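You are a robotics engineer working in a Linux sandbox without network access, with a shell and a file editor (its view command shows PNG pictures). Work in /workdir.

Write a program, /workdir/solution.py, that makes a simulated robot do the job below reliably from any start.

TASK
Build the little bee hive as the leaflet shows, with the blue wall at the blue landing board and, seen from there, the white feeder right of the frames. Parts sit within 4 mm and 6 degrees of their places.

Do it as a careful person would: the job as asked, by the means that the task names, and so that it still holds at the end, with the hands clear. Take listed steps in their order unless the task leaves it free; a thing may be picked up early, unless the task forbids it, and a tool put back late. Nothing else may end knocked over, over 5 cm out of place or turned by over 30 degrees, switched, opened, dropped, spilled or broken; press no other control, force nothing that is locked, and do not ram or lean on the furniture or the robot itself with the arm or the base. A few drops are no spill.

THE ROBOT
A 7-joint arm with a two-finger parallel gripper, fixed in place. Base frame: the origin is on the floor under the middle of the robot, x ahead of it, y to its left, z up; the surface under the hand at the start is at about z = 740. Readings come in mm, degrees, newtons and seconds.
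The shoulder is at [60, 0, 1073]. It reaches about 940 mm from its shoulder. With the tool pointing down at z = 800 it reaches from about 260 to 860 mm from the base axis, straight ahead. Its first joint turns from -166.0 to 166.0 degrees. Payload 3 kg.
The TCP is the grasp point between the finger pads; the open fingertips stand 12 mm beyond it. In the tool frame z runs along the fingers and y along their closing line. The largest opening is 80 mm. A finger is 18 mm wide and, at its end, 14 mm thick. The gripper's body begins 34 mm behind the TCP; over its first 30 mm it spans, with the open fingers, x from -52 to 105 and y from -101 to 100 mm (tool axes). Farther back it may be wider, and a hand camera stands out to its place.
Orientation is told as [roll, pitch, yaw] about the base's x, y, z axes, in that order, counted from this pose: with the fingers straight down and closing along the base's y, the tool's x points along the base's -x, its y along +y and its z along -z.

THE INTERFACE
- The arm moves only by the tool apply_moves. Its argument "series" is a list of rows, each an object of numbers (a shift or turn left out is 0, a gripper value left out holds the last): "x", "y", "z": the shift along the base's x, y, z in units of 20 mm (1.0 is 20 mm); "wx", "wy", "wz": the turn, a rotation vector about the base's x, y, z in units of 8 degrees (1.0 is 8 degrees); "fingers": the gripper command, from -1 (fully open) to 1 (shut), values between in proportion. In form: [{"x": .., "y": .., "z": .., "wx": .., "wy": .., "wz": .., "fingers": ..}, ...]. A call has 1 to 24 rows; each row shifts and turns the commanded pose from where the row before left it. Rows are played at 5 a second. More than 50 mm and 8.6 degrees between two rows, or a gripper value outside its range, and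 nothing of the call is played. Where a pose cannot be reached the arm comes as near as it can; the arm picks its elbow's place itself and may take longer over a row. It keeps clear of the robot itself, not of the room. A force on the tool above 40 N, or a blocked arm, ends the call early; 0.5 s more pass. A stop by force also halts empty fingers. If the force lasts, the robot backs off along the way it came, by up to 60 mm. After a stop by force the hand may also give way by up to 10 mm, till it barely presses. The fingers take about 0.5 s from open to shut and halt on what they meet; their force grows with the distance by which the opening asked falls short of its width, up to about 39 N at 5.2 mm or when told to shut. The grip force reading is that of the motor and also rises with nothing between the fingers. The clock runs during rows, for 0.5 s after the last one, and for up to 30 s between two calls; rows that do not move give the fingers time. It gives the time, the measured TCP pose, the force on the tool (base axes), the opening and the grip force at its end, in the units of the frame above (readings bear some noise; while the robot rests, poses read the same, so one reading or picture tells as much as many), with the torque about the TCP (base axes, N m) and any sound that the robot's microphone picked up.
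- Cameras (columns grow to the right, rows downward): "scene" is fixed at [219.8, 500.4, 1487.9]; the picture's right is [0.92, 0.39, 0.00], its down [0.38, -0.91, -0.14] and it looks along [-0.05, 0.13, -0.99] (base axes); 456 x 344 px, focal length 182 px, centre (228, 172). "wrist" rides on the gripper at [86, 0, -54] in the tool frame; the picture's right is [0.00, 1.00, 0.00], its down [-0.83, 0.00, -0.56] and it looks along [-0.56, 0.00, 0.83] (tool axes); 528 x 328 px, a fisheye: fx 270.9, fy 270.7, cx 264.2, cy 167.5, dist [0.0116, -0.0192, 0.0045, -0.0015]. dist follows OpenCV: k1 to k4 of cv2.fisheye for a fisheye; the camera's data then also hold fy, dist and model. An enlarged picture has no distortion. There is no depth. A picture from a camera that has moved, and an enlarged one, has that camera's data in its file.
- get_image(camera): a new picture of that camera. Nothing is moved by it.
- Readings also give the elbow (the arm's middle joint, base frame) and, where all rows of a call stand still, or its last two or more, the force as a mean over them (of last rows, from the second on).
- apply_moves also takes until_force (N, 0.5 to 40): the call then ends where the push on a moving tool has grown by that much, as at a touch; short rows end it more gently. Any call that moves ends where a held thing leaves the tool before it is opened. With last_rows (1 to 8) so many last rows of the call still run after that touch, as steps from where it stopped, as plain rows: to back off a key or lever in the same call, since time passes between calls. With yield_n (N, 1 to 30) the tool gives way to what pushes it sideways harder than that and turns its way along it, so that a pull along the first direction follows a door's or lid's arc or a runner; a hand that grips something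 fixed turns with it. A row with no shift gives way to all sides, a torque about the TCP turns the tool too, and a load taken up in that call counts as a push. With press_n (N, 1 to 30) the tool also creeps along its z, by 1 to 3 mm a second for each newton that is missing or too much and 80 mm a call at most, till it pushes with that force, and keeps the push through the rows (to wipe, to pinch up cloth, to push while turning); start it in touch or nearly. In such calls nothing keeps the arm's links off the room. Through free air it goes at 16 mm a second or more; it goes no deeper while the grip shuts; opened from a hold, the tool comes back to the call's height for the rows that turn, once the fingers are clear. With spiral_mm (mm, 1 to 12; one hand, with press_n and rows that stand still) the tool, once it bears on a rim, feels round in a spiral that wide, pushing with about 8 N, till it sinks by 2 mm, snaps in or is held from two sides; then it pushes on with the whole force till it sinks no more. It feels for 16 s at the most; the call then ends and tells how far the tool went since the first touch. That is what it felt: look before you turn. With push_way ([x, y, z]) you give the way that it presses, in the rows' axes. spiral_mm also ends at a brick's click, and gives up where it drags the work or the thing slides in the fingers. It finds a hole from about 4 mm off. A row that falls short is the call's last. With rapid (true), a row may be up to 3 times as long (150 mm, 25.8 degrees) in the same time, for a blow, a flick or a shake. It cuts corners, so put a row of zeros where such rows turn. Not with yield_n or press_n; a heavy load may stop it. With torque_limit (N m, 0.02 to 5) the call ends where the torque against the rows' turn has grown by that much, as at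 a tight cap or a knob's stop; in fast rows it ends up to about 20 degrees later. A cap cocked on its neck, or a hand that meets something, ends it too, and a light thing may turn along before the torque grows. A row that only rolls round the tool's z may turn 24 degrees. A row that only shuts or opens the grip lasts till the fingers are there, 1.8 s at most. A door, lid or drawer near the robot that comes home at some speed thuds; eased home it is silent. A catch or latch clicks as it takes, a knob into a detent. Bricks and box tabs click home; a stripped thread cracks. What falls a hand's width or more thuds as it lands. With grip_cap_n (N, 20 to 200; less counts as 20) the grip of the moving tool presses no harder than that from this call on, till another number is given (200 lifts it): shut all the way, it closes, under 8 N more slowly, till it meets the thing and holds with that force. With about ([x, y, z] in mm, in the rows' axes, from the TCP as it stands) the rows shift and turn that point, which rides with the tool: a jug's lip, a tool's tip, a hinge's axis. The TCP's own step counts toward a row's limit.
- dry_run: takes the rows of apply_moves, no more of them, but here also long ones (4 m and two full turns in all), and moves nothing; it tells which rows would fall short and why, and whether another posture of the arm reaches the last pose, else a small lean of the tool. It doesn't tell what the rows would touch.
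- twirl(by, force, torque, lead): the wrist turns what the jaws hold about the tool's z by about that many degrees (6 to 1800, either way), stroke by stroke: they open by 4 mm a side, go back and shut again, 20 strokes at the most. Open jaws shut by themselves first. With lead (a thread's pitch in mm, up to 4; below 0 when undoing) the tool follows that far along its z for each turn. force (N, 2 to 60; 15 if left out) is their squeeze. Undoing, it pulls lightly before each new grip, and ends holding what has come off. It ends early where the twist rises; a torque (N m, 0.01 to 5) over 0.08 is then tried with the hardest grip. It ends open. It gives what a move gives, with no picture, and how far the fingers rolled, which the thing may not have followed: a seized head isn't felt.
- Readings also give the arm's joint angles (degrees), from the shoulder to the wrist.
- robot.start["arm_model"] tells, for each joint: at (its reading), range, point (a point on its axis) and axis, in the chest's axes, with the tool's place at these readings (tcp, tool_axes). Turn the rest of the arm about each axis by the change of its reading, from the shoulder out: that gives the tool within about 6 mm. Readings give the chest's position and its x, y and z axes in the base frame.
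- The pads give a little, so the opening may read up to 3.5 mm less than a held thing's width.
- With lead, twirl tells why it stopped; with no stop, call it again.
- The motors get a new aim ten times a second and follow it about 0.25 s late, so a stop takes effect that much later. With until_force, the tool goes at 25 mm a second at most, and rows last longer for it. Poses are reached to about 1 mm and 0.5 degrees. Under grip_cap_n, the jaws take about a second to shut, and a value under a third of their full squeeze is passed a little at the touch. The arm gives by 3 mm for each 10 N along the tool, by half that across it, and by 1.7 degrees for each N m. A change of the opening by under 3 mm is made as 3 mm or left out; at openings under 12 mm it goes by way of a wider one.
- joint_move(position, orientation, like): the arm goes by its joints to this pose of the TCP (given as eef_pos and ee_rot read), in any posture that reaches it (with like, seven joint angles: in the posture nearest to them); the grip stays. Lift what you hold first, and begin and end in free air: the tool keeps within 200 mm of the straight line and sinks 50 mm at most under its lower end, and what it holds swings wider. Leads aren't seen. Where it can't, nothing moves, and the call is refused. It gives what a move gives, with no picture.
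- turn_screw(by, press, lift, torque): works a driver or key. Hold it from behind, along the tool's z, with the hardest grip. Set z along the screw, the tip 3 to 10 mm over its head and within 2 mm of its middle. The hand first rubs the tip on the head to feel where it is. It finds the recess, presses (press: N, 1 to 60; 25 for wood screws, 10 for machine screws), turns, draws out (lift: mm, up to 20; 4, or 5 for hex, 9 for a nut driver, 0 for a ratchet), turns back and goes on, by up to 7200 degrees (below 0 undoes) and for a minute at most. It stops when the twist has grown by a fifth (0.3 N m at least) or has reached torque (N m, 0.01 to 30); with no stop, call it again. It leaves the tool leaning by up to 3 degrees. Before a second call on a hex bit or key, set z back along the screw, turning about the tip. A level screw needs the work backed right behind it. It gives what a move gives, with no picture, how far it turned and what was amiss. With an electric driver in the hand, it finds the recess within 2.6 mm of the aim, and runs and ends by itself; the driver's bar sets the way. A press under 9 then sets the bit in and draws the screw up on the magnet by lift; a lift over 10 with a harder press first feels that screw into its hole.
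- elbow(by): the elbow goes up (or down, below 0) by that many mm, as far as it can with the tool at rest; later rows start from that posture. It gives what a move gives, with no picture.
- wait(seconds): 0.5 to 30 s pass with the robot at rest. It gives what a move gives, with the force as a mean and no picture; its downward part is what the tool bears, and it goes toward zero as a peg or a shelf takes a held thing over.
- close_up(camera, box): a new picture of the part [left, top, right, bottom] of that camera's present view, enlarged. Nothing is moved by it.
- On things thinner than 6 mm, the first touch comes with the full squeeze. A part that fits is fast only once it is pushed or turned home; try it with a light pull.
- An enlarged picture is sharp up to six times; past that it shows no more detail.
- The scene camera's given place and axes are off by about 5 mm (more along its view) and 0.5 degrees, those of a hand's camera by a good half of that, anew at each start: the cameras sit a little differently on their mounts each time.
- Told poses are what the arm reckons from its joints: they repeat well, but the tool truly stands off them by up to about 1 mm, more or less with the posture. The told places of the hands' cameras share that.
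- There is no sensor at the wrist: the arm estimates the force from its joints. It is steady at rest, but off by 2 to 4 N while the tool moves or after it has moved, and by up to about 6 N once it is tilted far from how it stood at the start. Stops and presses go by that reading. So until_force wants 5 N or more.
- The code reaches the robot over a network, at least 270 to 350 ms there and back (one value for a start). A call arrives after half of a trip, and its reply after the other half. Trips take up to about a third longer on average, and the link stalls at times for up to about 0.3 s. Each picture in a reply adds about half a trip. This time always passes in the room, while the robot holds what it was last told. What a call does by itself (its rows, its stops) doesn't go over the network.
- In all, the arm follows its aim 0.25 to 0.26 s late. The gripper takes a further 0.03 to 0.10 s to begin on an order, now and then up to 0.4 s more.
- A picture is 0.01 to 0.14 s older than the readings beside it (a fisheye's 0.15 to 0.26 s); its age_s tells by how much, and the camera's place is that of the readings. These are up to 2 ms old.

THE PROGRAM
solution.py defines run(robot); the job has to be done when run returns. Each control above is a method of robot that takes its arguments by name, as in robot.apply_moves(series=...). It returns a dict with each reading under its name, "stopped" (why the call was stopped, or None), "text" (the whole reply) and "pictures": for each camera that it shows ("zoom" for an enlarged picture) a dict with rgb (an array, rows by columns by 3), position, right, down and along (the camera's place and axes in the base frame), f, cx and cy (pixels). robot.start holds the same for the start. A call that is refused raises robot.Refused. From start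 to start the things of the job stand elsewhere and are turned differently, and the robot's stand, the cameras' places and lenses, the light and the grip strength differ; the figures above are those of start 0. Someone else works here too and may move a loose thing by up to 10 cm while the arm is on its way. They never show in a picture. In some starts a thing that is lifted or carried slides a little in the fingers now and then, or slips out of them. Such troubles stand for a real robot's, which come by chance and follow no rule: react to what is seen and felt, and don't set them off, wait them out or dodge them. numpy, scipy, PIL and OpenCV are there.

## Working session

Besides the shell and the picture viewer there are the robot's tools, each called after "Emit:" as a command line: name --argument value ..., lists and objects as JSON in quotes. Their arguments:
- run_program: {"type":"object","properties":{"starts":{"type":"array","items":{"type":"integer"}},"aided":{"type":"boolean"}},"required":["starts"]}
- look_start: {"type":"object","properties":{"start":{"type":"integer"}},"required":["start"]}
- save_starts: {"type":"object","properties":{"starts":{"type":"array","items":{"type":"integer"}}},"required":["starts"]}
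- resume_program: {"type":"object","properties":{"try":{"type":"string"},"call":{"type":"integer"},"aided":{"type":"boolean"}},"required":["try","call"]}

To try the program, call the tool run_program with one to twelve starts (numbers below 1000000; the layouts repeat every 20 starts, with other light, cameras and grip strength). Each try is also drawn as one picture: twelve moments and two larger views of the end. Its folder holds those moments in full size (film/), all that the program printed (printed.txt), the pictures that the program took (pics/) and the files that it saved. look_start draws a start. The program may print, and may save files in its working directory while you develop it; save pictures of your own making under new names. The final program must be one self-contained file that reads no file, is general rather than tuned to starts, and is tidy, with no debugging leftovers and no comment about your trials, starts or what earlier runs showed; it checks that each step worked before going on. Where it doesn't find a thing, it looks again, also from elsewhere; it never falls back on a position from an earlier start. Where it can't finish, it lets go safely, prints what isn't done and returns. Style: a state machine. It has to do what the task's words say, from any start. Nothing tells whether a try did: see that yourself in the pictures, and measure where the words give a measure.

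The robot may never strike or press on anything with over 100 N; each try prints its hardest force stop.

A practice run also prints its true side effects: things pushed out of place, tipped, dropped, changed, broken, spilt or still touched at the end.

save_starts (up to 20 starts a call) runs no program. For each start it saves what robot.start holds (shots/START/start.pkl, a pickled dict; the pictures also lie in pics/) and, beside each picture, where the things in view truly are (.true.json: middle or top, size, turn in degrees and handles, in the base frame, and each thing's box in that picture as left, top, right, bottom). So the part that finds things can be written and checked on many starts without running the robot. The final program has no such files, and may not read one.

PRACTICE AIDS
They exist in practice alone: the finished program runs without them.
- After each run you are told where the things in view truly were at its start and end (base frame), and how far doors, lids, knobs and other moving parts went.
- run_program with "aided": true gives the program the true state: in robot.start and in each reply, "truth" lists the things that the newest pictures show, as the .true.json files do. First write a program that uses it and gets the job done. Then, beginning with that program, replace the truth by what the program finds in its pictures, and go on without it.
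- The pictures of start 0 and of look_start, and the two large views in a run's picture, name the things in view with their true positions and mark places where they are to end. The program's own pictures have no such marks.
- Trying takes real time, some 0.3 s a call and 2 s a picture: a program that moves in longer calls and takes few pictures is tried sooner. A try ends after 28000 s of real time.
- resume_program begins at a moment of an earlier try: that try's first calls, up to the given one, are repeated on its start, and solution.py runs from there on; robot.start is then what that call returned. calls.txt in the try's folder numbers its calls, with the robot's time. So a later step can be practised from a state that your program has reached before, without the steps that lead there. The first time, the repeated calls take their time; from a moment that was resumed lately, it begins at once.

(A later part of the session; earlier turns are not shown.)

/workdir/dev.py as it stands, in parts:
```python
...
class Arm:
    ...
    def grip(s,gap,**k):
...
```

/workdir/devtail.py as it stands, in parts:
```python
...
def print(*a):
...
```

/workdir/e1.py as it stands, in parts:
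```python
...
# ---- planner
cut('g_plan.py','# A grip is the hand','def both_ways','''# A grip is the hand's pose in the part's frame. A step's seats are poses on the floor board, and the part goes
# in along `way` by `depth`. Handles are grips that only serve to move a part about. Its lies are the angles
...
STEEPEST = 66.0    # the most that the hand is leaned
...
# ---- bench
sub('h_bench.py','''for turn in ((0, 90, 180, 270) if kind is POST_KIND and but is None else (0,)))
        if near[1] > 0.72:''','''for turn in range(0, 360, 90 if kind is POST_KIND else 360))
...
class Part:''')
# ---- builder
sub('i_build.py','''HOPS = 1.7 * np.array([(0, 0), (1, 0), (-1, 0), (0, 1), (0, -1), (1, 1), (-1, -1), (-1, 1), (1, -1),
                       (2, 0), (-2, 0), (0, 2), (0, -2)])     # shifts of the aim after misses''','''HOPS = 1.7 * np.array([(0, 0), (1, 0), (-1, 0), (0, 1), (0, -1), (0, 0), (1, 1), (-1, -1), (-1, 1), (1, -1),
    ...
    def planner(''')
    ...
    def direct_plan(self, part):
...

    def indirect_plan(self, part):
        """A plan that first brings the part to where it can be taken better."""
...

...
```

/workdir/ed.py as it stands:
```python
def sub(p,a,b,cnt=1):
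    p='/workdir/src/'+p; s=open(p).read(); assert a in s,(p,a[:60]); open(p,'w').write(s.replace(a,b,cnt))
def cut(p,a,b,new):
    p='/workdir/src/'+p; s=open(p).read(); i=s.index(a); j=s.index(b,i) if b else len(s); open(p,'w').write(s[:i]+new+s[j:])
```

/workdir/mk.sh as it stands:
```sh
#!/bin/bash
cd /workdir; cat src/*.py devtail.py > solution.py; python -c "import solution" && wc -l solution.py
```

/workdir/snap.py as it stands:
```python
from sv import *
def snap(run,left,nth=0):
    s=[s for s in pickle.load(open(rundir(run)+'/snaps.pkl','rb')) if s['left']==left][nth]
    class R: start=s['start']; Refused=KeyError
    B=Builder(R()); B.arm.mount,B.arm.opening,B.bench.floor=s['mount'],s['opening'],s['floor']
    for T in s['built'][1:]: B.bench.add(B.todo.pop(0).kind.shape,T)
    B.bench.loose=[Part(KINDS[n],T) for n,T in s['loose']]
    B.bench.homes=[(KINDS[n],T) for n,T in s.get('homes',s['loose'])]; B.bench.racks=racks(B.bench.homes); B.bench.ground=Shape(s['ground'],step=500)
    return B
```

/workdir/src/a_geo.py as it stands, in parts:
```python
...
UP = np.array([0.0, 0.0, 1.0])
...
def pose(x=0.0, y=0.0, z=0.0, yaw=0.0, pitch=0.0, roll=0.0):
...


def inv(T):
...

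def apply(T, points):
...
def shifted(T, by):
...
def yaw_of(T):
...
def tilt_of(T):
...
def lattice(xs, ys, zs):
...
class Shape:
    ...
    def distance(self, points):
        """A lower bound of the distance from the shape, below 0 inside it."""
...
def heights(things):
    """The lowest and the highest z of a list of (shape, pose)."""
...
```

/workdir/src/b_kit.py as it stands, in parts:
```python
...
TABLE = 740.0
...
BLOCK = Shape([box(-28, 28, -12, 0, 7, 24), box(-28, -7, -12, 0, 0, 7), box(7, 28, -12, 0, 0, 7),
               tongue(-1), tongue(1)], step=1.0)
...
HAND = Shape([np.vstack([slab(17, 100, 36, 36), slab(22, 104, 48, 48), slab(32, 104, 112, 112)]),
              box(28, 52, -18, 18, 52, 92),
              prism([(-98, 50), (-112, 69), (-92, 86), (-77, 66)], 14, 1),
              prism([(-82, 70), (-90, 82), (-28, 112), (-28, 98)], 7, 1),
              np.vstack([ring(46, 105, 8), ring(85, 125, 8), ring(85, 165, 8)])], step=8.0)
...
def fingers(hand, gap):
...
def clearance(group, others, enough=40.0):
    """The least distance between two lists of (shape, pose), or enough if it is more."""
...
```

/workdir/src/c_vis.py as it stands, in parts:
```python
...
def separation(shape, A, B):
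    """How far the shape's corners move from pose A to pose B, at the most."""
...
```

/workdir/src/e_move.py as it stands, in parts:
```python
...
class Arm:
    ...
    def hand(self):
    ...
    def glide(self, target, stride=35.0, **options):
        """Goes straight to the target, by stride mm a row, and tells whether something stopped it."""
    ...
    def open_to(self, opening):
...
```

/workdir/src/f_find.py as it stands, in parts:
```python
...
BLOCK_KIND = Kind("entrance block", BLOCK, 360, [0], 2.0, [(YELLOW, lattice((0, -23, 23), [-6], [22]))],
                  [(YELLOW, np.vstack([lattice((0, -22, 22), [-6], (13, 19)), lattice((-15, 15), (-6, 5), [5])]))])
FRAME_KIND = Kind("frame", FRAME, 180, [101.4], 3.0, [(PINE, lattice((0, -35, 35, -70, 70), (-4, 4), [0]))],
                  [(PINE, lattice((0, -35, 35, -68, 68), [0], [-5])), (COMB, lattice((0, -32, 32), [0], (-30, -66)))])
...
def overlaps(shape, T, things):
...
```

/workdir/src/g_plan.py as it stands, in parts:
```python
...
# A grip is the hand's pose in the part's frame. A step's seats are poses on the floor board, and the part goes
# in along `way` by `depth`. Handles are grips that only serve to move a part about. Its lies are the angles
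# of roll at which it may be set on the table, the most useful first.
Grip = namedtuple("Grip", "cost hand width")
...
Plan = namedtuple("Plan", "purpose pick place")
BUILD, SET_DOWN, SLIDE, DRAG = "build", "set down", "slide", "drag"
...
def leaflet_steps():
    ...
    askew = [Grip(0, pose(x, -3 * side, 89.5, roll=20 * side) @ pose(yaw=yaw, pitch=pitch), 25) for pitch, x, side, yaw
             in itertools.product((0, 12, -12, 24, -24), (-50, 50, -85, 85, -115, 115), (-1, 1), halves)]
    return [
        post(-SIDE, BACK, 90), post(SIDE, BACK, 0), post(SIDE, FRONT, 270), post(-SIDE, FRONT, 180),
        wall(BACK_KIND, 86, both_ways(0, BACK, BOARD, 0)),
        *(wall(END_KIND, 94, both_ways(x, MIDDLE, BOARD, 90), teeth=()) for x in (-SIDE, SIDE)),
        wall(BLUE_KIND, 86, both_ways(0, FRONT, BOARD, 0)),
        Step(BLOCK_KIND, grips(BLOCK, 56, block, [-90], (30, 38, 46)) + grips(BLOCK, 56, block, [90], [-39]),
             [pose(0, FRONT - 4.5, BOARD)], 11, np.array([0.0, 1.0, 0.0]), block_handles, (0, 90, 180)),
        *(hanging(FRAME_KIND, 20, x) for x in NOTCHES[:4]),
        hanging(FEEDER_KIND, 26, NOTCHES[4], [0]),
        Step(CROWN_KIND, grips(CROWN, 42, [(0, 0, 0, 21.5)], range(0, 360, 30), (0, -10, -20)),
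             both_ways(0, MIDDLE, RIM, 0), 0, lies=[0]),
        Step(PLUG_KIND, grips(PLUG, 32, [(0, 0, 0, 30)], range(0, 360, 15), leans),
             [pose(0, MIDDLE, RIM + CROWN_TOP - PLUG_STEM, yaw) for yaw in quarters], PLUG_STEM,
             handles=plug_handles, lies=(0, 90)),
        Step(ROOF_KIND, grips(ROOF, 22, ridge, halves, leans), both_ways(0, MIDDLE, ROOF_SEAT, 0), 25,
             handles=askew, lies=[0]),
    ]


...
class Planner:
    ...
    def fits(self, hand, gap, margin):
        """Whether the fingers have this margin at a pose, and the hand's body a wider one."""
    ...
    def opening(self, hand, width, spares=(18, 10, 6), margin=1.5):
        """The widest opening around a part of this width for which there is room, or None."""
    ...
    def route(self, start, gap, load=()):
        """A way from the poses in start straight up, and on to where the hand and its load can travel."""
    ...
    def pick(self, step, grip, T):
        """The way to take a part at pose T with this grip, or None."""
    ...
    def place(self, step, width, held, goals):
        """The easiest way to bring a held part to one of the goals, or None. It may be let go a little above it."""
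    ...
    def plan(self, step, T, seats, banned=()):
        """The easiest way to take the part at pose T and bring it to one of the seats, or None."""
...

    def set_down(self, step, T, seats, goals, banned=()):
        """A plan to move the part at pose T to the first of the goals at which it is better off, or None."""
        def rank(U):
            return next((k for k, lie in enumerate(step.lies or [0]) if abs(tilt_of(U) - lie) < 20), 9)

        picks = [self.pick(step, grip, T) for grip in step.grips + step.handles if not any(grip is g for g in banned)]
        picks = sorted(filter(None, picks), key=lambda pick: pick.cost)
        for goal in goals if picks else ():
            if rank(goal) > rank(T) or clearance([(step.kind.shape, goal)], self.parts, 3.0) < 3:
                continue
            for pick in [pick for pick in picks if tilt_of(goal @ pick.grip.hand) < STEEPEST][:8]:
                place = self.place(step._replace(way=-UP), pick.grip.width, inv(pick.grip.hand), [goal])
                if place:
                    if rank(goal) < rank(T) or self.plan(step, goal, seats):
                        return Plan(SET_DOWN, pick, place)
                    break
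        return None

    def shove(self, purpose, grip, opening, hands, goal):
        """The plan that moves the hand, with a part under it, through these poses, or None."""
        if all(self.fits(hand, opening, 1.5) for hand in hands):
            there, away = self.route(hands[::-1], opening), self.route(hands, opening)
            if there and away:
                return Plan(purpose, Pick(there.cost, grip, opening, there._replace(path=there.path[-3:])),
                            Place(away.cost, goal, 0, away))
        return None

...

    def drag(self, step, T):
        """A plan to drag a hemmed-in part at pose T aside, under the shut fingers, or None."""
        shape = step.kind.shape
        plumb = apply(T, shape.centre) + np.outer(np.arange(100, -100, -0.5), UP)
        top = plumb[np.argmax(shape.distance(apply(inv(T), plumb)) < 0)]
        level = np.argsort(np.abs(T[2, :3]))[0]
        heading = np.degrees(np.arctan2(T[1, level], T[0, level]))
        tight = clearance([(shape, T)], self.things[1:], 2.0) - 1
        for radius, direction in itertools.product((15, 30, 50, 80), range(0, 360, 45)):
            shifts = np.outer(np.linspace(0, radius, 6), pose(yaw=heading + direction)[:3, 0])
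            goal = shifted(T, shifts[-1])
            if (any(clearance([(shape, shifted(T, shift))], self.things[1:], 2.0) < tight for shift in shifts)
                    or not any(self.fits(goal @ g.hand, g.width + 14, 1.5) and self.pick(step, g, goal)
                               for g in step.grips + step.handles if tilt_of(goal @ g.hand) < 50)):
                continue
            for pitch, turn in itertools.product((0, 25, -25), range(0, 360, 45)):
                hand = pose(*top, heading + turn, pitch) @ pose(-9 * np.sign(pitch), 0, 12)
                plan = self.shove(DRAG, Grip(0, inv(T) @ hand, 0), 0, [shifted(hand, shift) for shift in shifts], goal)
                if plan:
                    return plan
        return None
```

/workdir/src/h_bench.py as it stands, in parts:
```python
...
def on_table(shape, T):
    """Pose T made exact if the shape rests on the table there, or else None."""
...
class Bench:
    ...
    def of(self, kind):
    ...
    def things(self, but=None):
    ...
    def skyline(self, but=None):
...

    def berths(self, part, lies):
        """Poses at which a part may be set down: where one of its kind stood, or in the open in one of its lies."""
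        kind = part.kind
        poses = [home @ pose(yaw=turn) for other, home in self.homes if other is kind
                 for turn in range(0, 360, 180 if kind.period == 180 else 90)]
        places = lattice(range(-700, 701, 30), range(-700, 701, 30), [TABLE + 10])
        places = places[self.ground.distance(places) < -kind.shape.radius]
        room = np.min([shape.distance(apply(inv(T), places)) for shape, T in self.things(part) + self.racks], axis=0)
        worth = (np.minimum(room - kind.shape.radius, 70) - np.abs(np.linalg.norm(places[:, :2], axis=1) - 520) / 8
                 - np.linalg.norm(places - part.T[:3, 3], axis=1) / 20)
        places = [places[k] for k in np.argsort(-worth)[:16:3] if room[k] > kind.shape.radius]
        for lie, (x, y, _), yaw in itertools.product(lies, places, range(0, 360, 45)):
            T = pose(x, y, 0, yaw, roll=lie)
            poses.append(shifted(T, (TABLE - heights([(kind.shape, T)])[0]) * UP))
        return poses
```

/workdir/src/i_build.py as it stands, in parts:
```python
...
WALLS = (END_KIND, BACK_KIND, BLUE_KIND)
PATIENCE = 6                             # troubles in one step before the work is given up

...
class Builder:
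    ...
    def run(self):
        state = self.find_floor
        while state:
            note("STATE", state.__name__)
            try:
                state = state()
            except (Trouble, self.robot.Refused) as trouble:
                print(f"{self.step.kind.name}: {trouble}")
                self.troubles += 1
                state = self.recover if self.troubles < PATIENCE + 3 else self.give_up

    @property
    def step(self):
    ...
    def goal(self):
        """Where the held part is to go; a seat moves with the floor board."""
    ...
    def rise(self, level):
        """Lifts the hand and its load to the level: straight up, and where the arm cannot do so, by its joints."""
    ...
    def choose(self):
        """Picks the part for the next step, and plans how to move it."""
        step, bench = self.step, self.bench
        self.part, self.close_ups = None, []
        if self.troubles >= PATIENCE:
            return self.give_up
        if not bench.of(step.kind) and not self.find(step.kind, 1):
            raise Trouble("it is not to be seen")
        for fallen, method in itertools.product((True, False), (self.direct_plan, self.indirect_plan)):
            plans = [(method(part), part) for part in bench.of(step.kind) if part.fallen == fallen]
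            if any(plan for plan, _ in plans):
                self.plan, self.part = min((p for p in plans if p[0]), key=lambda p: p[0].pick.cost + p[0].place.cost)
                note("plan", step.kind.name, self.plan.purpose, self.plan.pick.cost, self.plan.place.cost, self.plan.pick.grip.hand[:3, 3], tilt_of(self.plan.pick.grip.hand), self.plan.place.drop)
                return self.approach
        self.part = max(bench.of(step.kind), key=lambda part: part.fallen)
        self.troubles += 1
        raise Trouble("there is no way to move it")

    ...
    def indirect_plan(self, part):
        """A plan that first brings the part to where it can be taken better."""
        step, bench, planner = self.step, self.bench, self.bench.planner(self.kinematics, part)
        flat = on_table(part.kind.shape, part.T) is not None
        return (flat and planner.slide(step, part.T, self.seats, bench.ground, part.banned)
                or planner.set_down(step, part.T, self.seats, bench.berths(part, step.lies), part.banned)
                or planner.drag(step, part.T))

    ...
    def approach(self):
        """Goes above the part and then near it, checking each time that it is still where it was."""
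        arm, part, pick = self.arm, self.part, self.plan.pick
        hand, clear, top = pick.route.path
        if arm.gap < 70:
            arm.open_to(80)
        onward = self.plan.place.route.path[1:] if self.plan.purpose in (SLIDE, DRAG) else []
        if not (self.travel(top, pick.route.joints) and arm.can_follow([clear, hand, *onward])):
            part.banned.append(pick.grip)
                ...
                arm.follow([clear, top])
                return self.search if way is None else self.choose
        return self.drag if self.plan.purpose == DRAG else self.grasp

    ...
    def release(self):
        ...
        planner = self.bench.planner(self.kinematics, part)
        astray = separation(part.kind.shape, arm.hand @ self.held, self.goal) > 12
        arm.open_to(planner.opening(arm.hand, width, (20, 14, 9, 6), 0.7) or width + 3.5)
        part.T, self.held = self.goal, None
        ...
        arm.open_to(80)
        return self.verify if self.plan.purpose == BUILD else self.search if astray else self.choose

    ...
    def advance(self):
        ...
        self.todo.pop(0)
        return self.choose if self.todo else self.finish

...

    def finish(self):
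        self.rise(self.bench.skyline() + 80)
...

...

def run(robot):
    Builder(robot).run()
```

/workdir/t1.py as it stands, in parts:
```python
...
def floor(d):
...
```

```bash
cd /workdir && python - <<'E'
from ed import *
sub('i_build.py','''                print(f"{self.step.kind.name}: {trouble}")
                self.troubles += 1
                state = self.recover if self.troubles < PATIENCE + 3 else self.give_up
''','''                print(f"{self.step.kind.name if self.todo else 'at the end'}: {trouble}")
                self.troubles += 1
                if state == self.withdraw:
                    state = self.report
                else:
                    state = self.recover if self.troubles < PATIENCE + 3 else self.withdraw
''')
s=open('src/i_build.py').read().replace('self.give_up','self.withdraw').replace('self.finish','self.withdraw'); open('src/i_build.py','w').write(s)
cut('i_build.py','    def finish(self):','def run(robot):','''    def withdraw(self):
        """Sets down what may still be held, and takes the hand clear."""
        if self.held is not None:
            self.arm.glide(shifted(self.arm.hand, -300 * UP), 5.0, until_force=8)
            self.arm.open_to(self.arm.gap + 12)
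            self.held = None
        self.rise(self.bench.skyline() + 80)
        return self.report

    def report(self):
        print("Not done: " + ", ".join(step.kind.name for step in self.todo) if self.todo else "The hive is built.")


''')
E
./mk.sh; cat sv.py tools.py; ls runs | tail -20
```

```text
2074 solution.py
from tools import *
KINDS={k.name:k for k in KIT}; STEPS=leaflet_steps()
def rundir(n): return sorted(glob.glob(f'/workdir/runs/{n}*'))[0]
def load(n): return pickle.load(open(rundir(n)+'/shots.pkl','rb'))
def mkview(s):
    T=s['told']; v=View(dict(rgb=cv2.imdecode(s['jpg'],1),right=T[:3,0],down=T[:3,1],along=T[:3,2],position=T[:3,3],f=s['f'],cx=s['c'][0]+PIXEL_CENTRE,cy=s['c'][1]+PIXEL_CENTRE),s['mount'],s.get('sag',0.0)); v.ride(s['hand'],s['gap']); return v
def kind_of(s): return KINDS[s['kind']] if s.get('kind') else STEPS[len(STEPS)-s['left']].kind
def hive_of(s): return [(sh,s['floor']@T) for sh,T in zip([FLOOR]+[t.kind.shape for t in STEPS],s['built'])]
def show(s,i='',over=True,k=1):
    v=mkview(s); items=[]
    if over and s['floor'] is not None:
        items=hive_of(s)
        if s['held'] is not None: items.append((kind_of(s).shape,v.hand@s['held']))
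        elif s['part'] is not None: items.append((kind_of(s).shape,s['part']))
    im=draw(v,items,items,k); cv2.putText(im,f"{i} {s['name']} {kind_of(s).name}",(4,14),0,0.5,(0,255,255),1); return im
if __name__=='__main__':
    S=load(sys.argv[1]); idx=eval(sys.argv[2]); cols=int(sys.argv[3]); sc=float(sys.argv[4]); over=len(sys.argv)<6
    mont([show(S[i],i,over) for i in idx if i<len(S)],'pics/m.png',cols,sc)
import pickle,glob,json,sys
for f in sorted(glob.glob('/workdir/src/[a-i]_*.py')): exec(compile(open(f).read(),f,'exec'))
from mont import mont
def draw(view,items,things=(),k=1,col=(0,255,255),im=None):
    if im is None: im=cv2.resize(np.ascontiguousarray(view.rgb[:,:,::-1]),None,fx=k,fy=k,interpolation=cv2.INTER_CUBIC)
    for shape,T in items:
        i,uv,n=view.edges(shape,T,things,most=3000)
        for p in (uv+0.5)*k-0.5: cv2.circle(im,(int(p[0]*16),int(p[1]*16)),10,col,-1,cv2.LINE_AA,4)
    return im
def ortho(view,T,x0,x1,y0,y1,res):
    X,Y=np.meshgrid(np.arange(x0,x1,res),np.arange(y1,y0,-res))
    uv=view.project(apply(T,np.dstack([X,Y,0*X])))
    return cv2.remap(np.ascontiguousarray(view.rgb[:,:,::-1]),uv.astype(np.float32),None,cv2.INTER_CUBIC)
def grid(im,x0,x1,y0,y1,res,st=10):
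    for x in np.arange(np.ceil(x0/st)*st,x1,st):
        u=int(round((x-x0)/res)); cv2.line(im,(u,0),(u,6),(0,255,255)); cv2.putText(im,str(int(x)),(u-8,18),0,0.35,(0,255,255))
        for y in np.arange(np.ceil(y0/st)*st,y1,st): cv2.circle(im,(u,int(round((y1-y)/res))),1,(255,255,0),-1)
    for y in np.arange(np.ceil(y0/st)*st,y1,st):
        v=int(round((y1-y)/res)); cv2.line(im,(0,v),(6,v),(0,255,255)); cv2.putText(im,str(int(y)),(8,v+4),0,0.35,(0,255,255))
    return im
def mount(x):
    M=np.eye(4); M[:3,:3]=Rotation.from_rotvec(x[3:6],degrees=True).as_matrix(); M[:3,3]=x[:3]; return M
np.set_printoptions(suppress=True,precision=2,linewidth=200)
def og(v,T,x0,x1,y0,y1,res,st=10,label=''):
    im=grid(ortho(v,T,x0,x1,y0,y1,res),x0,x1,y0,y1,res,st); cv2.putText(im,label,(40,im.shape[0]-8),0,0.5,(255,255,255)); return im
def tri(obs):
    A=np.zeros((3,3));b=np.zeros(3)
    for v,uv in obs:
        d=unit(v.T[:3,:3]@np.r_[(np.array(uv)-v.c)/v.f,1]); Pm=np.eye(3)-np.outer(d,d); A+=Pm; b+=Pm@v.eye
    return np.linalg.solve(A,b)
018_start41
018_start43
018_start44
019_start45
019_start46
019_start47
019_start48
020_start49
020_start50
020_start51
020_start52
020_start53
020_start54
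020_start55
020_start56
020_start57
020_start58
020_start59
020_start60
021_start55
```

```bash
cd /workdir && export OMP_NUM_THREADS=1 && cat > t50.py <<'E'
from snap import *
import time
def show(B):
    for part in B.bench.of(B.step.kind):
        t=time.time(); p=B.direct_plan(part); t1=time.time()
        q=None if p else B.indirect_plan(part)
        r=p or q
        print(part.kind.name, part.T[:3,3].round(), round(tilt_of(part.T)), 'direct' if p else '', f'{t1-t:.1f}s {time.time()-t1:.1f}s', None if not r else (r.purpose, round(r.pick.cost,1), round(r.place.cost,1), r.pick.grip.width, round(tilt_of(part.T@r.pick.grip.hand)), r.place.goal[:3,3].round(), round(tilt_of(r.place.goal))))
if __name__=='__main__':
    show(snap('020_start49',9,-1))
    show(snap('020_start58',5,-1))
E
python t50.py
```

```text
entrance block [ 271. -204.  763.] 180  0.0s 4.6s ('drag', np.float64(3.5), np.float64(3.6), 0, 0, array([ 258., -211.,  763.]), 180)
frame [123. 653. 841.] 0  0.2s 0.5s ('drag', np.float64(0.0), np.float64(0.0), 0, 0, array([108., 652., 841.]), 0)
```

```bash
cd /workdir && export OMP_NUM_THREADS=1 && cat > t51.py <<'E'
from t50 import *
B=snap('020_start49',9,-1); part=B.bench.of(BLOCK_KIND)[0]; st=B.step; P=B.bench.planner(B.kinematics,part)
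print(part.T, on_table(BLOCK,part.T), B.bench.floor[:3,3], yaw_of(B.bench.floor))
print([(round(clearance([(BLOCK,part.T)],[t],100))) for t in P.things])
for g in st.grips+st.handles:
    h=part.T@g.hand
    if tilt_of(h)<STEEPEST: 
        o=P.opening(h,g.width); r=o and P.route([h],o,[(BLOCK,inv(g.hand))])
        print(g.width,g.hand[:3,3].round(),round(tilt_of(h)),h[:3,3].round(),o,r and round(r.cost,1), round(clearance(fingers(h,g.width+6),P.things,5),1), round(clearance([(HAND,h)],P.things,10),1))
E
python t51.py; python sv.py 020_start49 "[-1,-2]" 2 1
```

```text
[[  -0.89   -0.46    0.01  271.12]
 [  -0.46    0.89   -0.   -203.68]
 [  -0.     -0.     -1.    763.46]
 [   0.      0.      0.      1.  ]] [[  -0.89   -0.46    0.    271.19]
 [  -0.46    0.89   -0.   -203.71]
 [  -0.     -0.     -1.    764.  ]
 [   0.      0.      0.      1.  ]] [ 439.7 -354.5  740. ] 96.08801641901368
[-1, 41, 100, 46, 100, 100, 63, 100, 58, 100, 100, 100, 100, 100, 100, 100, 100, 100, 100, 55, 100]
56 [ -0. -11.   9.] 60 [ 276. -214.  755.] None None 1.0 -27.0
56 [0. 1. 9.] 60 [ 271. -203.  755.] None None 1.0 -23.6
56 [-0.  1.  9.] 60 [ 271. -203.  755.] None None 1.0 -4.6
56 [  0. -11.   9.] 60 [ 276. -214.  755.] None None 1.0 -27.0
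56 [ -0. -10.   7.] 45 [ 276. -213.  756.] None None 1.4 -29.8
56 [ 0. -0.  7.] 45 [ 271. -204.  756.] None None 1.4 -18.1
56 [-0. -0.  7.] 45 [ 271. -204.  756.] None None 1.4 7.3
56 [  0. -10.   7.] 45 [ 276. -213.  756.] None None 1.4 -29.8
56 [ -0. -17.   5.] 60 [ 279. -219.  759.] None None 4.5 -28.2
56 [0. 7. 5.] 60 [ 268. -197.  758.] None None 4.5 -23.2
56 [-0.  7.  5.] 60 [ 268. -197.  758.] None None 4.5 -1.9
56 [  0. -17.   5.] 60 [ 279. -219.  759.] None None 4.5 -28.2
56 [-0. -8.  6.] 30 [ 275. -211.  758.] None None 2.5 -29.7
56 [ 0. -2.  6.] 30 [ 272. -205.  758.] 74 4.0 2.4 10
56 [-0. -2.  6.] 30 [ 272. -205.  758.] 74 3.7 2.4 10
56 [ 0. -8.  6.] 30 [ 275. -211.  758.] None None 2.5 -29.7
56 [ -0. -15.   2.] 45 [ 278. -217.  761.] None None 5 -29.9
56 [0. 5. 2.] 45 [ 269. -199.  761.] None None 5 -13.1
56 [-0.  5.  2.] 45 [ 269. -199.  761.] 74 None 5 9.7
56 [  0. -15.   2.] 45 [ 278. -217.  761.] None None 5 -29.9
56 [-0. -7.  5.] 15 [ 274. -210.  758.] None None 4.2 -14.8
56 [ 0. -3.  5.] 15 [ 273. -207.  758.] 74 6.7 4.1 10
56 [-0. -3.  5.] 15 [ 273. -207.  758.] 74 4.5 4.1 10
56 [ 0. -7.  5.] 15 [ 274. -210.  758.] None None 4.2 -14.8
56 [ -0. -12.  -0.] 30 [ 277. -214.  764.] None None 5 -28.9
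56 [ 0.  2. -0.] 30 [ 270. -202.  764.] 74 4.0 5 10
56 [-0.  2. -0.] 30 [ 270. -202.  764.] 74 3.9 5 10
56 [  0. -12.  -0.] 30 [ 277. -214.  764.] None None 5 -28.9
56 [-0. -5.  5.] 0 [ 273. -208.  758.] 74 3.5 5 10
56 [-0. -5.  5.] 0 [ 273. -208.  758.] 74 3.5 5 8.3
56 [-0. -9. -2.] 15 [ 275. -211.  765.] None None 5 -8.6
56 [ 0. -1. -2.] 15 [ 272. -205.  765.] 74 4.8 5 10
56 [-0. -1. -2.] 15 [ 272. -205.  765.] 74 4.9 5 10
56 [ 0. -9. -2.] 15 [ 275. -211.  765.] None None 5 -8.6
56 [-0. -5. -2.] 0 [ 273. -208.  765.] 74 3.5 5 10
56 [-0. -5. -2.] 0 [ 273. -208.  765.] 74 3.5 5 8.3
```

View /workdir/pics/m.png

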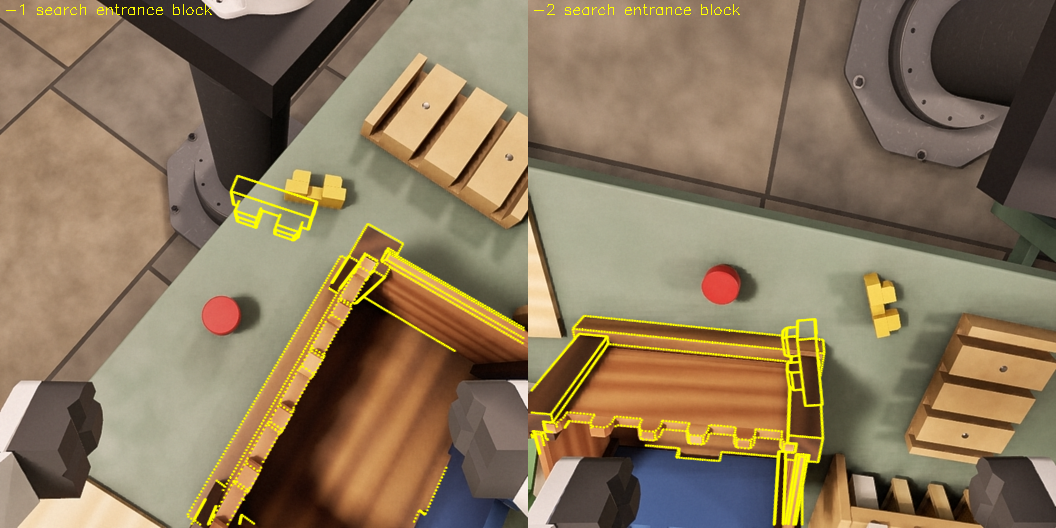

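```bash
cd /workdir && export OMP_NUM_THREADS=1 && python - <<'E'
from ed import *
cut('g_plan.py','    def set_down(self','    def shove(','''    def set_down(self, step, T, seats, goals, banned=()):
        """A plan to move the part at pose T to the first goal at which it is better off or else has more room."""
        def rank(U):
            return next((k for k, lie in enumerate(step.lies or [0]) if abs(tilt_of(U) - lie) < 20), 9)

        def room(U):
            return clearance([(step.kind.shape, U)], self.things[1:], 150.0)

        picks = [self.pick(step, grip, T) for grip in step.grips + step.handles if not any(grip is g for g in banned)]
        picks, spare = sorted(filter(None, picks), key=lambda pick: pick.cost), None
        for goal in goals if picks else ():
            if rank(goal) > rank(T) or clearance([(step.kind.shape, goal)], self.parts, 3.0) < 3:
                continue
            for pick in [pick for pick in picks if tilt_of(goal @ pick.grip.hand) < STEEPEST][:8]:
                place = self.place(step._replace(way=-UP), pick.grip.width, inv(pick.grip.hand), [goal])
                if place:
                    if rank(goal) < rank(T) or self.plan(step, goal, seats):
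                        return Plan(SET_DOWN, pick, place)
                    if not spare and room(goal) > room(T) + 15:
                        spare = Plan(SET_DOWN, pick, place)
                    break
        return spare

''')
sub('i_build.py','''                return self.approach
''','''                self.troubles += 0.5 * (self.plan.purpose != BUILD)
                return self.approach
''')
sub('i_build.py','PATIENCE = 6 ','PATIENCE = 8 ')
E
cat >> t50.py <<'E'
def chain(B,part,n=5):
    out=[]
    for _ in range(n):
        t=time.time(); r=B.direct_plan(part) or B.indirect_plan(part)
        if not r: out.append(f'NONE {time.time()-t:.0f}s'); break
        out.append(f"{r.purpose}[w{r.pick.grip.width:.0f} t{tilt_of(part.T@r.pick.grip.hand):.0f}>{tilt_of(r.place.goal@r.pick.grip.hand):.0f} {r.place.goal[:2,3].round()} lie{tilt_of(r.place.goal):.0f} {time.time()-t:.0f}s]")
        if r.purpose==BUILD: break
        part.T=r.place.goal
    return ' '.join(out)
E
python - <<'E'
from t50 import *
B=snap('020_start49',9,-1); print(chain(B,B.bench.of(BLOCK_KIND)[0]))
B=snap('020_start58',5,-1); print(chain(B,B.bench.of(FRAME_KIND)[0]))
E
```

```text
drag[w0 t0>0 [ 258. -211.] lie180 4s] drag[w0 t0>0 [ 245. -218.] lie180 4s] drag[w0 t0>0 [ 231. -225.] lie180 4s] drag[w0 t0>0 [ 218. -231.] lie180 2s] drag[w0 t0>0 [ 205. -238.] lie180 2s]
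drag[w0 t0>0 [108. 652.] lie0 0s] build[w20 t0>0 [366. 565.] lie0 0s]
```

```bash
cd /workdir && export OMP_NUM_THREADS=1 && python - <<'E'
from t50 import *
B=snap('020_start49',9,-1); part=B.bench.of(BLOCK_KIND)[0]; st=B.step; P=B.bench.planner(B.kinematics,part)
G=B.bench.berths(part,st.lies)
print(len(G)); 
for g in G[4::8]: print(g[:3,3],tilt_of(g),clearance([(BLOCK,g)],P.things[1:],150))
print(clearance([(BLOCK,part.T)],P.things[1:],150))
import matplotlib; matplotlib.use('Agg')
E
python - <<'E'
import sys; sys.path.insert(0,'/workdir')
from t50 import *
def plan_view(B,pts=(),k=0.6):
    im=np.full((int(1300*k),int(1300*k),3),255,np.uint8)
    f=lambda p:np.int32(np.c_[(650-p[:,1])*k,(1000-p[:,0])*k])
    cv2.polylines(im,[cv2.convexHull(f(B.bench.ground.corners))],True,(0,200,0))
    for s,T in B.bench.things()+B.bench.racks:
        for so in s.solids: cv2.polylines(im,[cv2.convexHull(f(apply(T,so)))],True,(0,0,0))
    for p in pts: cv2.circle(im,tuple(map(int,f(np.array([p]))[0])),3,(0,0,255),-1)
    cv2.circle(im,tuple(map(int,f(np.array([[60,0,0]]))[0])),10,(255,0,0),-1)
    return im
B=snap('020_start49',9,-1); part=B.bench.of(BLOCK_KIND)[0]
cv2.imwrite('pics/m.png',plan_view(B,[g[:3,3] for g in B.bench.berths(part,B.step.lies)]))
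E
```

```text
148
[ 290. -430.  740.] 0.0 27.382414895999943
[ 350. -190.  740.] 0.0 36.72131889078483
[ 440. -190.  740.] 0.0 17.849013316453835
[ 290. -280.  740.] 0.0 13.003915510104278
[ 290. -400.  740.] 0.0 21.002956619564667
[ 290. -220.  740.] 0.0 15.263725607082463
[ 290. -430.  752.] 90.0 27.382414895999943
[ 350. -190.  752.] 90.0 25.821003832120354
[ 440. -190.  752.] 90.0 17.049224597343652
[ 290. -280.  752.] 90.0 13.00391551010425
[ 290. -400.  752.] 90.0 24.45346131739157
[ 290. -220.  752.] 90.0 9.814465652909306
[ 290. -430.  764.] 180.0 26.317340867415055
[ 350. -190.  764.] 180.0 40.150061291935
[ 440. -190.  764.] 180.0 17.84901331645382
[ 290. -280.  764.] 180.0 11.672572974373168
[ 290. -400.  764.] 180.0 20.014043663840585
[ 290. -220.  764.] 180.0 18.471184571369378
41.36411162397235Traceback (most recent call last):
  File "<stdin>", line 7, in <module>
ModuleNotFoundError: No module named 'matplotlib'
```

View /workdir/pics/m.png

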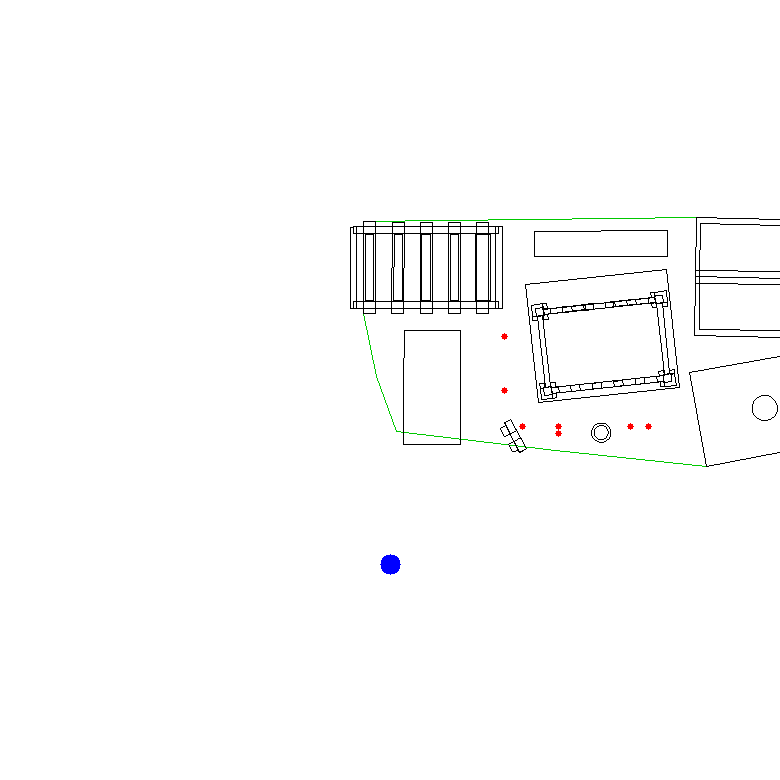

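```bash
cd /workdir && export OMP_NUM_THREADS=1 && python - <<'E'
from ed import *
sub('g_plan.py','''        def rank(U):
            return next((k for k, lie in enumerate(step.lies or [0]) if abs(tilt_of(U) - lie) < 20), 9)
''','''        def lie(U):
            return tilt_of(U) if U[2, 1] > -0.3 else 360 - tilt_of(U)
''')
sub('g_plan.py','if rank(goal) > rank(T) or','if lie(goal) > lie(T) + 15 or')
sub('g_plan.py','if rank(goal) < rank(T) or','if lie(goal) < lie(T) - 15 or')
sub('g_plan.py','block_handles, (0, 90, 180))','block_handles, (0, 25, 90, 125, 180))')
sub('g_plan.py','lies=(0, 90))','lies=(0, 20, 90, 115))')
sub('g_plan.py','''Its lies are the angles
# of roll at which it may be set on the table, the most useful first.''','''Its lies are the angles
# of roll at which it may be set on the table; from some of them it tips over to the one before.''')
cut('g_plan.py','''        for radius, direction in itertools.product((15''','''            for pitch, turn in''','''        barred = [g for g in step.grips + step.handles if tilt_of(T @ g.hand) < 50 and not self.pick(step, g, T)]
        for radius, direction in itertools.product((15, 30, 50, 80), range(0, 360, 45)):
            shifts = np.outer(np.linspace(0, radius, 6), pose(yaw=heading + direction)[:3, 0])
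            goal = shifted(T, shifts[-1])
            if (ground.distance(goal[None, :3, 3])[0] > max(ground.distance(T[None, :3, 3])[0], 0)
                    or any(clearance([(shape, shifted(T, shift))], self.things[1:], 2.0) < tight for shift in shifts)
                    or not any(self.fits(goal @ g.hand, g.width + 14, 1.5) and self.pick(step, g, goal) for g in barred)):
                continue
''')
sub('g_plan.py','def drag(self, step, T):','def drag(self, step, T, ground):')
sub('i_build.py','planner.drag(step, part.T))','planner.drag(step, part.T, bench.ground))')
sub('i_build.py','''        astray = separation(part.kind.shape, arm.hand @ self.held, self.goal) > 12
''','')
sub('i_build.py','self.search if astray else self.choose','self.search')
s=open('t50.py').read().replace("        part.T=r.place.goal\n","""        part.T=r.place.goal
        if r.purpose==SET_DOWN:
            a=tilt_of(part.T); b={25:0,20:0,125:90,115:90}.get(round(a),a); U=part.T@pose(roll=b-a); part.T=shifted(U,(TABLE-heights([(part.kind.shape,U)])[0])*UP) if a!=b else part.T
""")
open('t50.py','w').write(s)
E
python - <<'E'
from t50 import *
B=snap('020_start49',9,-1); print(chain(B,B.bench.of(BLOCK_KIND)[0]))
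B=snap('020_start58',5,-1); print(chain(B,B.bench.of(FRAME_KIND)[0]))
E
```

```text
set down[w56 t30>25 [ 290. -430.] lie125 2s] drag[w0 t25>25 [ 279. -419.] lie90 2s] drag[w0 t0>0 [ 269. -430.] lie90 4s] drag[w0 t0>0 [ 254. -430.] lie90 4s] NONE 3s
drag[w0 t0>0 [108. 652.] lie0 1s] build[w20 t0>0 [366. 565.] lie0 1s]
```

```bash
cd /workdir && export OMP_NUM_THREADS=1 && python - <<'E'
from ed import *
cut('g_plan.py','    def set_down(self','    def shove(','''    def set_down(self, step, T, seats, berths, banned=()):
        """A plan to move the part at pose T to a berth where it is more upright or easier to take, or None."""
        def lie(U):
            return round((tilt_of(U) if U[2, 1] > -0.3 else 360 - tilt_of(U)) / 90 + 0.3)

        def ease(U):
            return sum(tilt_of(U @ g.hand) < 50 and self.fits(U @ g.hand, g.width + 10, 1.5) for g in every[:90])

        every = step.handles + step.grips
        picks = [self.pick(step, grip, T) for grip in every if not any(grip is g for g in banned)]
        picks, best, least = sorted(filter(None, picks), key=lambda pick: pick.cost), None, (lie(T), -ease(T))
        for goal, rest in berths if picks else ():
            if lie(rest) > least[0] or clearance([(step.kind.shape, goal)], self.parts, 3.0) < 3:
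                continue
            for pick in [pick for pick in picks if tilt_of(goal @ pick.grip.hand) < STEEPEST][:8]:
                place = self.place(step._replace(way=-UP), pick.grip.width, inv(pick.grip.hand), [goal])
                if place:
                    if self.plan(step, rest, seats):
                        return Plan(SET_DOWN, pick, place)
                    if (lie(rest), -ease(rest)) < least:
                        best, least = Plan(SET_DOWN, pick, place), (lie(rest), -ease(rest))
                    break
        return best

''')
cut('h_bench.py','    def berths(self',None,'''    def berths(self, part, lies):
        """Where a part may be set down, as (pose, pose at rest): in a home of its kind, or in the open."""
        def grounded(T):
            return shifted(T, (TABLE - heights([(kind.shape, T)])[0]) * UP)

        kind = part.kind
        berths = [(home @ pose(yaw=turn),) * 2 for other, home in self.homes if other is kind
                  for turn in range(0, 360, 180 if kind.period == 180 else 90)]
        places = lattice(range(-700, 701, 30), range(-700, 701, 30), [TABLE + 10])
        places = places[self.ground.distance(places) < -kind.shape.radius]
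        room = np.min([shape.distance(apply(inv(T), places)) for shape, T in self.things(part) + self.racks], axis=0)
        worth = (np.minimum(room - kind.shape.radius, 70) - np.abs(np.linalg.norm(places[:, :2], axis=1) - 520) / 8
                 - np.linalg.norm(places - part.T[:3, 3], axis=1) / 20)
        spread = []
        for k in np.argsort(-worth):
            if room[k] > kind.shape.radius and all(np.linalg.norm(places[k] - place) > 70 for place in spread):
                spread.append(places[k])
        return berths + [tuple(grounded(pose(x, y, 0, yaw, roll=roll)) for roll in (lie, lie // 90 * 90))
                         for lie, (x, y, _), yaw in itertools.product(lies, spread[:6], range(0, 360, 45))]
''')
E
cat > t52.py <<'E'
from t50 import *
import sys
def lying(B,part,roll,pitch,rng):
    P=B.bench.planner(B.kinematics,part)
    for k in range(300):
        T=pose(*(part.T[:2,3]+rng.normal(0,20+k/3,2)),0,rng.uniform(0,360),pitch,roll); T=shifted(T,(TABLE-heights([(part.kind.shape,T)])[0])*UP)
        if clearance([(part.kind.shape,T)],P.things[1:],3)>1 and B.bench.ground.distance(T[None,:3,3])[0]<20 and not overlaps(part.kind.shape,T,P.things[1:]): return T
left,roll,pitch=int(sys.argv[1]),float(sys.argv[2]),float(sys.argv[3])
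for st in eval(sys.argv[4]):
    try: B=snap(f'020_start{st}',left,0)
    except IndexError: continue
    rng=np.random.default_rng(st); part=B.bench.of(B.step.kind)[0]; T=lying(B,part,roll,pitch,rng)
    if T is None: continue
    part.T=T; print(st,part.kind.name,T[:2,3].round(),chain(B,part),flush=True)
E
python - <<'E'
from t50 import *
B=snap('020_start49',9,-1); print(chain(B,B.bench.of(BLOCK_KIND)[0]))
E
(python t52.py 9 180 0 "range(51,57)" > o1.txt &  python t52.py 9 90 0 "range(51,57)" > o2.txt; wait); cat o1.txt o2.txt
```

```text
set down[w56 t30>25 [ 290. -430.] lie125 3s] set down[w56 t15>20 [ 320. -190.] lie125 4s] set down[w56 t45>20 [ 290. -430.] lie25 3s] set down[w56 t0>25 [ 290. -430.] lie25 7s] build[w56 t30>30 [ 495. -349.] lie0 0s]
51 entrance block [389. 186.] set down[w56 t15>40 [440. 260.] lie125 4s] set down[w56 t15>20 [440. 260.] lie125 4s] set down[w56 t30>35 [440. 260.] lie25 3s] slide[w12 t15>15 [440. 260.] lie0 1s] build[w56 t30>30 [589. 163.] lie0 0s]
52 entrance block [315. 455.] set down[w56 t0>0 [290. 440.] lie180 3s] set down[w56 t45>10 [200. 440.] lie125 4s] set down[w56 t15>50 [260. 440.] lie25 4s] slide[w12 t0>0 [260. 440.] lie0 1s] build[w56 t30>30 [327. 550.] lie0 0s]
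53 entrance block [ 300. -287.] set down[w56 t0>55 [ 290. -580.] lie125 2s] set down[w56 t0>0 [ 290. -580.] lie90 6s] set down[w56 t30>35 [ 290. -580.] lie25 4s] slide[w12 t15>15 [ 290. -580.] lie0 1s] build[w56 t30>30 [ 398. -439.] lie0 0s]
54 entrance block [121. 368.] set down[w56 t45>10 [260. 380.] lie125 3s] set down[w56 t0>0 [260. 380.] lie90 4s] set down[w56 t45>20 [170. 380.] lie25 3s] slide[w12 t15>15 [170. 380.] lie0 1s] build[w56 t30>30 [290. 480.] lie0 0s]
55 entrance block [ 267. -281.] set down[w56 t0>55 [ 260. -250.] lie125 2s] set down[w56 t15>50 [ 260. -250.] lie25 2s] slide[w56 t0>0 [ 260. -250.] lie0 1s] build[w56 t30>30 [ 379. -416.] lie0 0s]
56 entrance block [152. 391.] drag[w0 t0>0 [182. 387.] lie180 1s] set down[w56 t30>25 [170. 410.] lie125 2s] set down[w56 t0>0 [530. 410.] lie90 4s] set down[w56 t45>20 [530. 410.] lie25 3s] slide[w12 t0>0 [530. 410.] lie0 1s]
51 entrance block [389. 186.] drag[w0 t0>0 [378. 197.] lie90 4s] NONE 5s
52 entrance block [315. 455.] set down[w56 t0>0 [290. 440.] lie90 5s] set down[w56 t15>50 [200. 440.] lie25 5s] slide[w12 t0>0 [200. 440.] lie0 1s] build[w56 t30>30 [327. 550.] lie0 0s]
53 entrance block [ 300. -287.] set down[w56 t15>20 [ 290. -580.] lie125 3s] set down[w56 t30>35 [ 290. -580.] lie25 3s] slide[w12 t15>15 [ 290. -580.] lie0 1s] build[w56 t30>30 [ 398. -439.] lie0 0s]
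54 entrance block [121. 368.] set down[w56 t45>20 [170. 380.] lie25 5s] slide[w12 t15>15 [170. 380.] lie0 2s] build[w56 t30>30 [290. 480.] lie0 0s]
55 entrance block [ 265. -283.] set down[w56 t45>20 [ 260. -250.] lie25 2s] build[w56 t30>30 [ 379. -416.] lie0 0s]
56 entrance block [152. 391.] drag[w0 t0>0 [182. 387.] lie90 1s] set down[w56 t15>50 [530. 410.] lie25 3s] slide[w12 t0>0 [530. 410.] lie0 1s] build[w56 t30>30 [356. 477.] lie0 0s]
```

```bash
cd /workdir && export OMP_NUM_THREADS=1 && cat >> t50.py <<'E'
def plan_view(B,pts=(),k=0.6):
    im=np.full((int(1000*k),int(1900*k),3),255,np.uint8)
    f=lambda p:np.int32(np.c_[(950-p[:,1])*k,(900-p[:,0])*k])
    cv2.polylines(im,[cv2.convexHull(f(B.bench.ground.corners))],True,(0,200,0))
    for s,T in B.bench.things()+B.bench.racks:
        for so in s.solids: cv2.polylines(im,[cv2.convexHull(f(apply(T,so)))],True,(0,0,0))
    for p in pts: cv2.circle(im,tuple(map(int,f(np.array([p]))[0])),3,(0,0,255),-1)
    cv2.circle(im,tuple(map(int,f(np.array([[60,0,0]]))[0])),10,(255,0,0),-1)
    return im
def lying(B,part,roll,pitch,rng):
    P=B.bench.planner(B.kinematics,part)
    for k in range(300):
        T=pose(*(part.T[:2,3]+rng.normal(0,20+k/3,2)),0,rng.uniform(0,360),pitch,roll); T=shifted(T,(TABLE-heights([(part.kind.shape,T)])[0])*UP)
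        if clearance([(part.kind.shape,T)],P.things[1:],3)>1 and B.bench.ground.distance(T[None,:3,3])[0]<20 and not overlaps(part.kind.shape,T,P.things[1:]): return T
E
python - <<'E'
from t50 import *
B=snap('020_start51',9,0); part=B.bench.of(BLOCK_KIND)[0]; part.T=lying(B,part,90,0,np.random.default_rng(51)); st=B.step
P=B.bench.planner(B.kinematics,part)
cv2.imwrite('pics/m.png',plan_view(B,[g[:3,3] for g,_ in B.bench.berths(part,B.step.lies)]))
for g in st.grips+st.handles:
    h=part.T@g.hand
    if tilt_of(h)<50: 
        o=P.opening(h,g.width); r=o and P.route([h],o,[(BLOCK,inv(g.hand))])
        print(g.width,g.hand[:3,3].round(),round(tilt_of(h)),h[:3,3].round(),o,r and round(r.cost,1), round(clearance(fingers(h,g.width+6),P.things,5),1), round(clearance([(HAND,h)],P.things,10),1))
E
```

```text
56 [ 0. -0. 17.] 45 [406. 187. 752.] None None -2.9 -28.9
56 [-0. -0. 17.] 45 [406. 187. 752.] None None -2.9 -28.9
56 [ 0.  1. 16.] 30 [405. 187. 753.] None None -1.8 -21.8
56 [-0.  1. 16.] 30 [405. 187. 753.] None None -1.8 -21.8
56 [ 0.  5. 22.] 45 [411. 187. 757.] None None 2.1 -29.6
56 [-0.  5. 22.] 45 [411. 187. 757.] None None 2.1 -29.6
56 [ 0.  2. 14.] 15 [403. 187. 754.] None None -0.2 3.2
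56 [-0.  2. 14.] 15 [403. 187. 754.] None None -0.2 3.2
56 [ 0.  7. 19.] 30 [408. 187. 759.] None None 4.2 -23.2
56 [-0.  7. 19.] 30 [408. 187. 759.] None None 4.2 -23.2
56 [ 0.  2. 12.] 0 [401. 187. 754.] 74 0.0 2.0 10
56 [-0.  2. 12.] 0 [401. 187. 754.] 74 0.0 2.0 10
56 [ 0.  9. 16.] 15 [405. 187. 761.] None None 5 3.2
56 [-0.  9. 16.] 15 [405. 187. 761.] None None 5 3.2
56 [ 0.  2. 10.] 15 [399. 187. 754.] None None -0.2 10
56 [-0.  2. 10.] 15 [399. 187. 754.] None None -0.2 10
56 [ 0.  9. 12.] 0 [401. 187. 761.] 74 0.0 5 10
56 [-0.  9. 12.] 0 [401. 187. 761.] 74 0.0 5 10
56 [0. 1. 9.] 30 [398. 187. 753.] None None -1.8 10
56 [-0.  1.  9.] 30 [398. 187. 753.] None None -1.8 7.4
56 [0. 9. 8.] 15 [397. 187. 761.] 74 1.7 5 10
56 [-0.  9.  8.] 15 [397. 187. 761.] 74 1.8 5 10
56 [ 0. -0.  7.] 45 [396. 187. 752.] None None -2.9 1.4
56 [-0. -0.  7.] 45 [396. 187. 752.] None None -2.9 -22.0
56 [0. 7. 5.] 30 [394. 187. 759.] 74 1.7 4.2 10
56 [-0.  7.  5.] 30 [394. 187. 759.] 74 3.2 4.2 10
56 [0. 5. 2.] 45 [391. 186. 757.] 74 1.8 2.1 6.3
56 [-0.  5.  2.] 45 [391. 186. 757.] None None 2.1 -17.0
```

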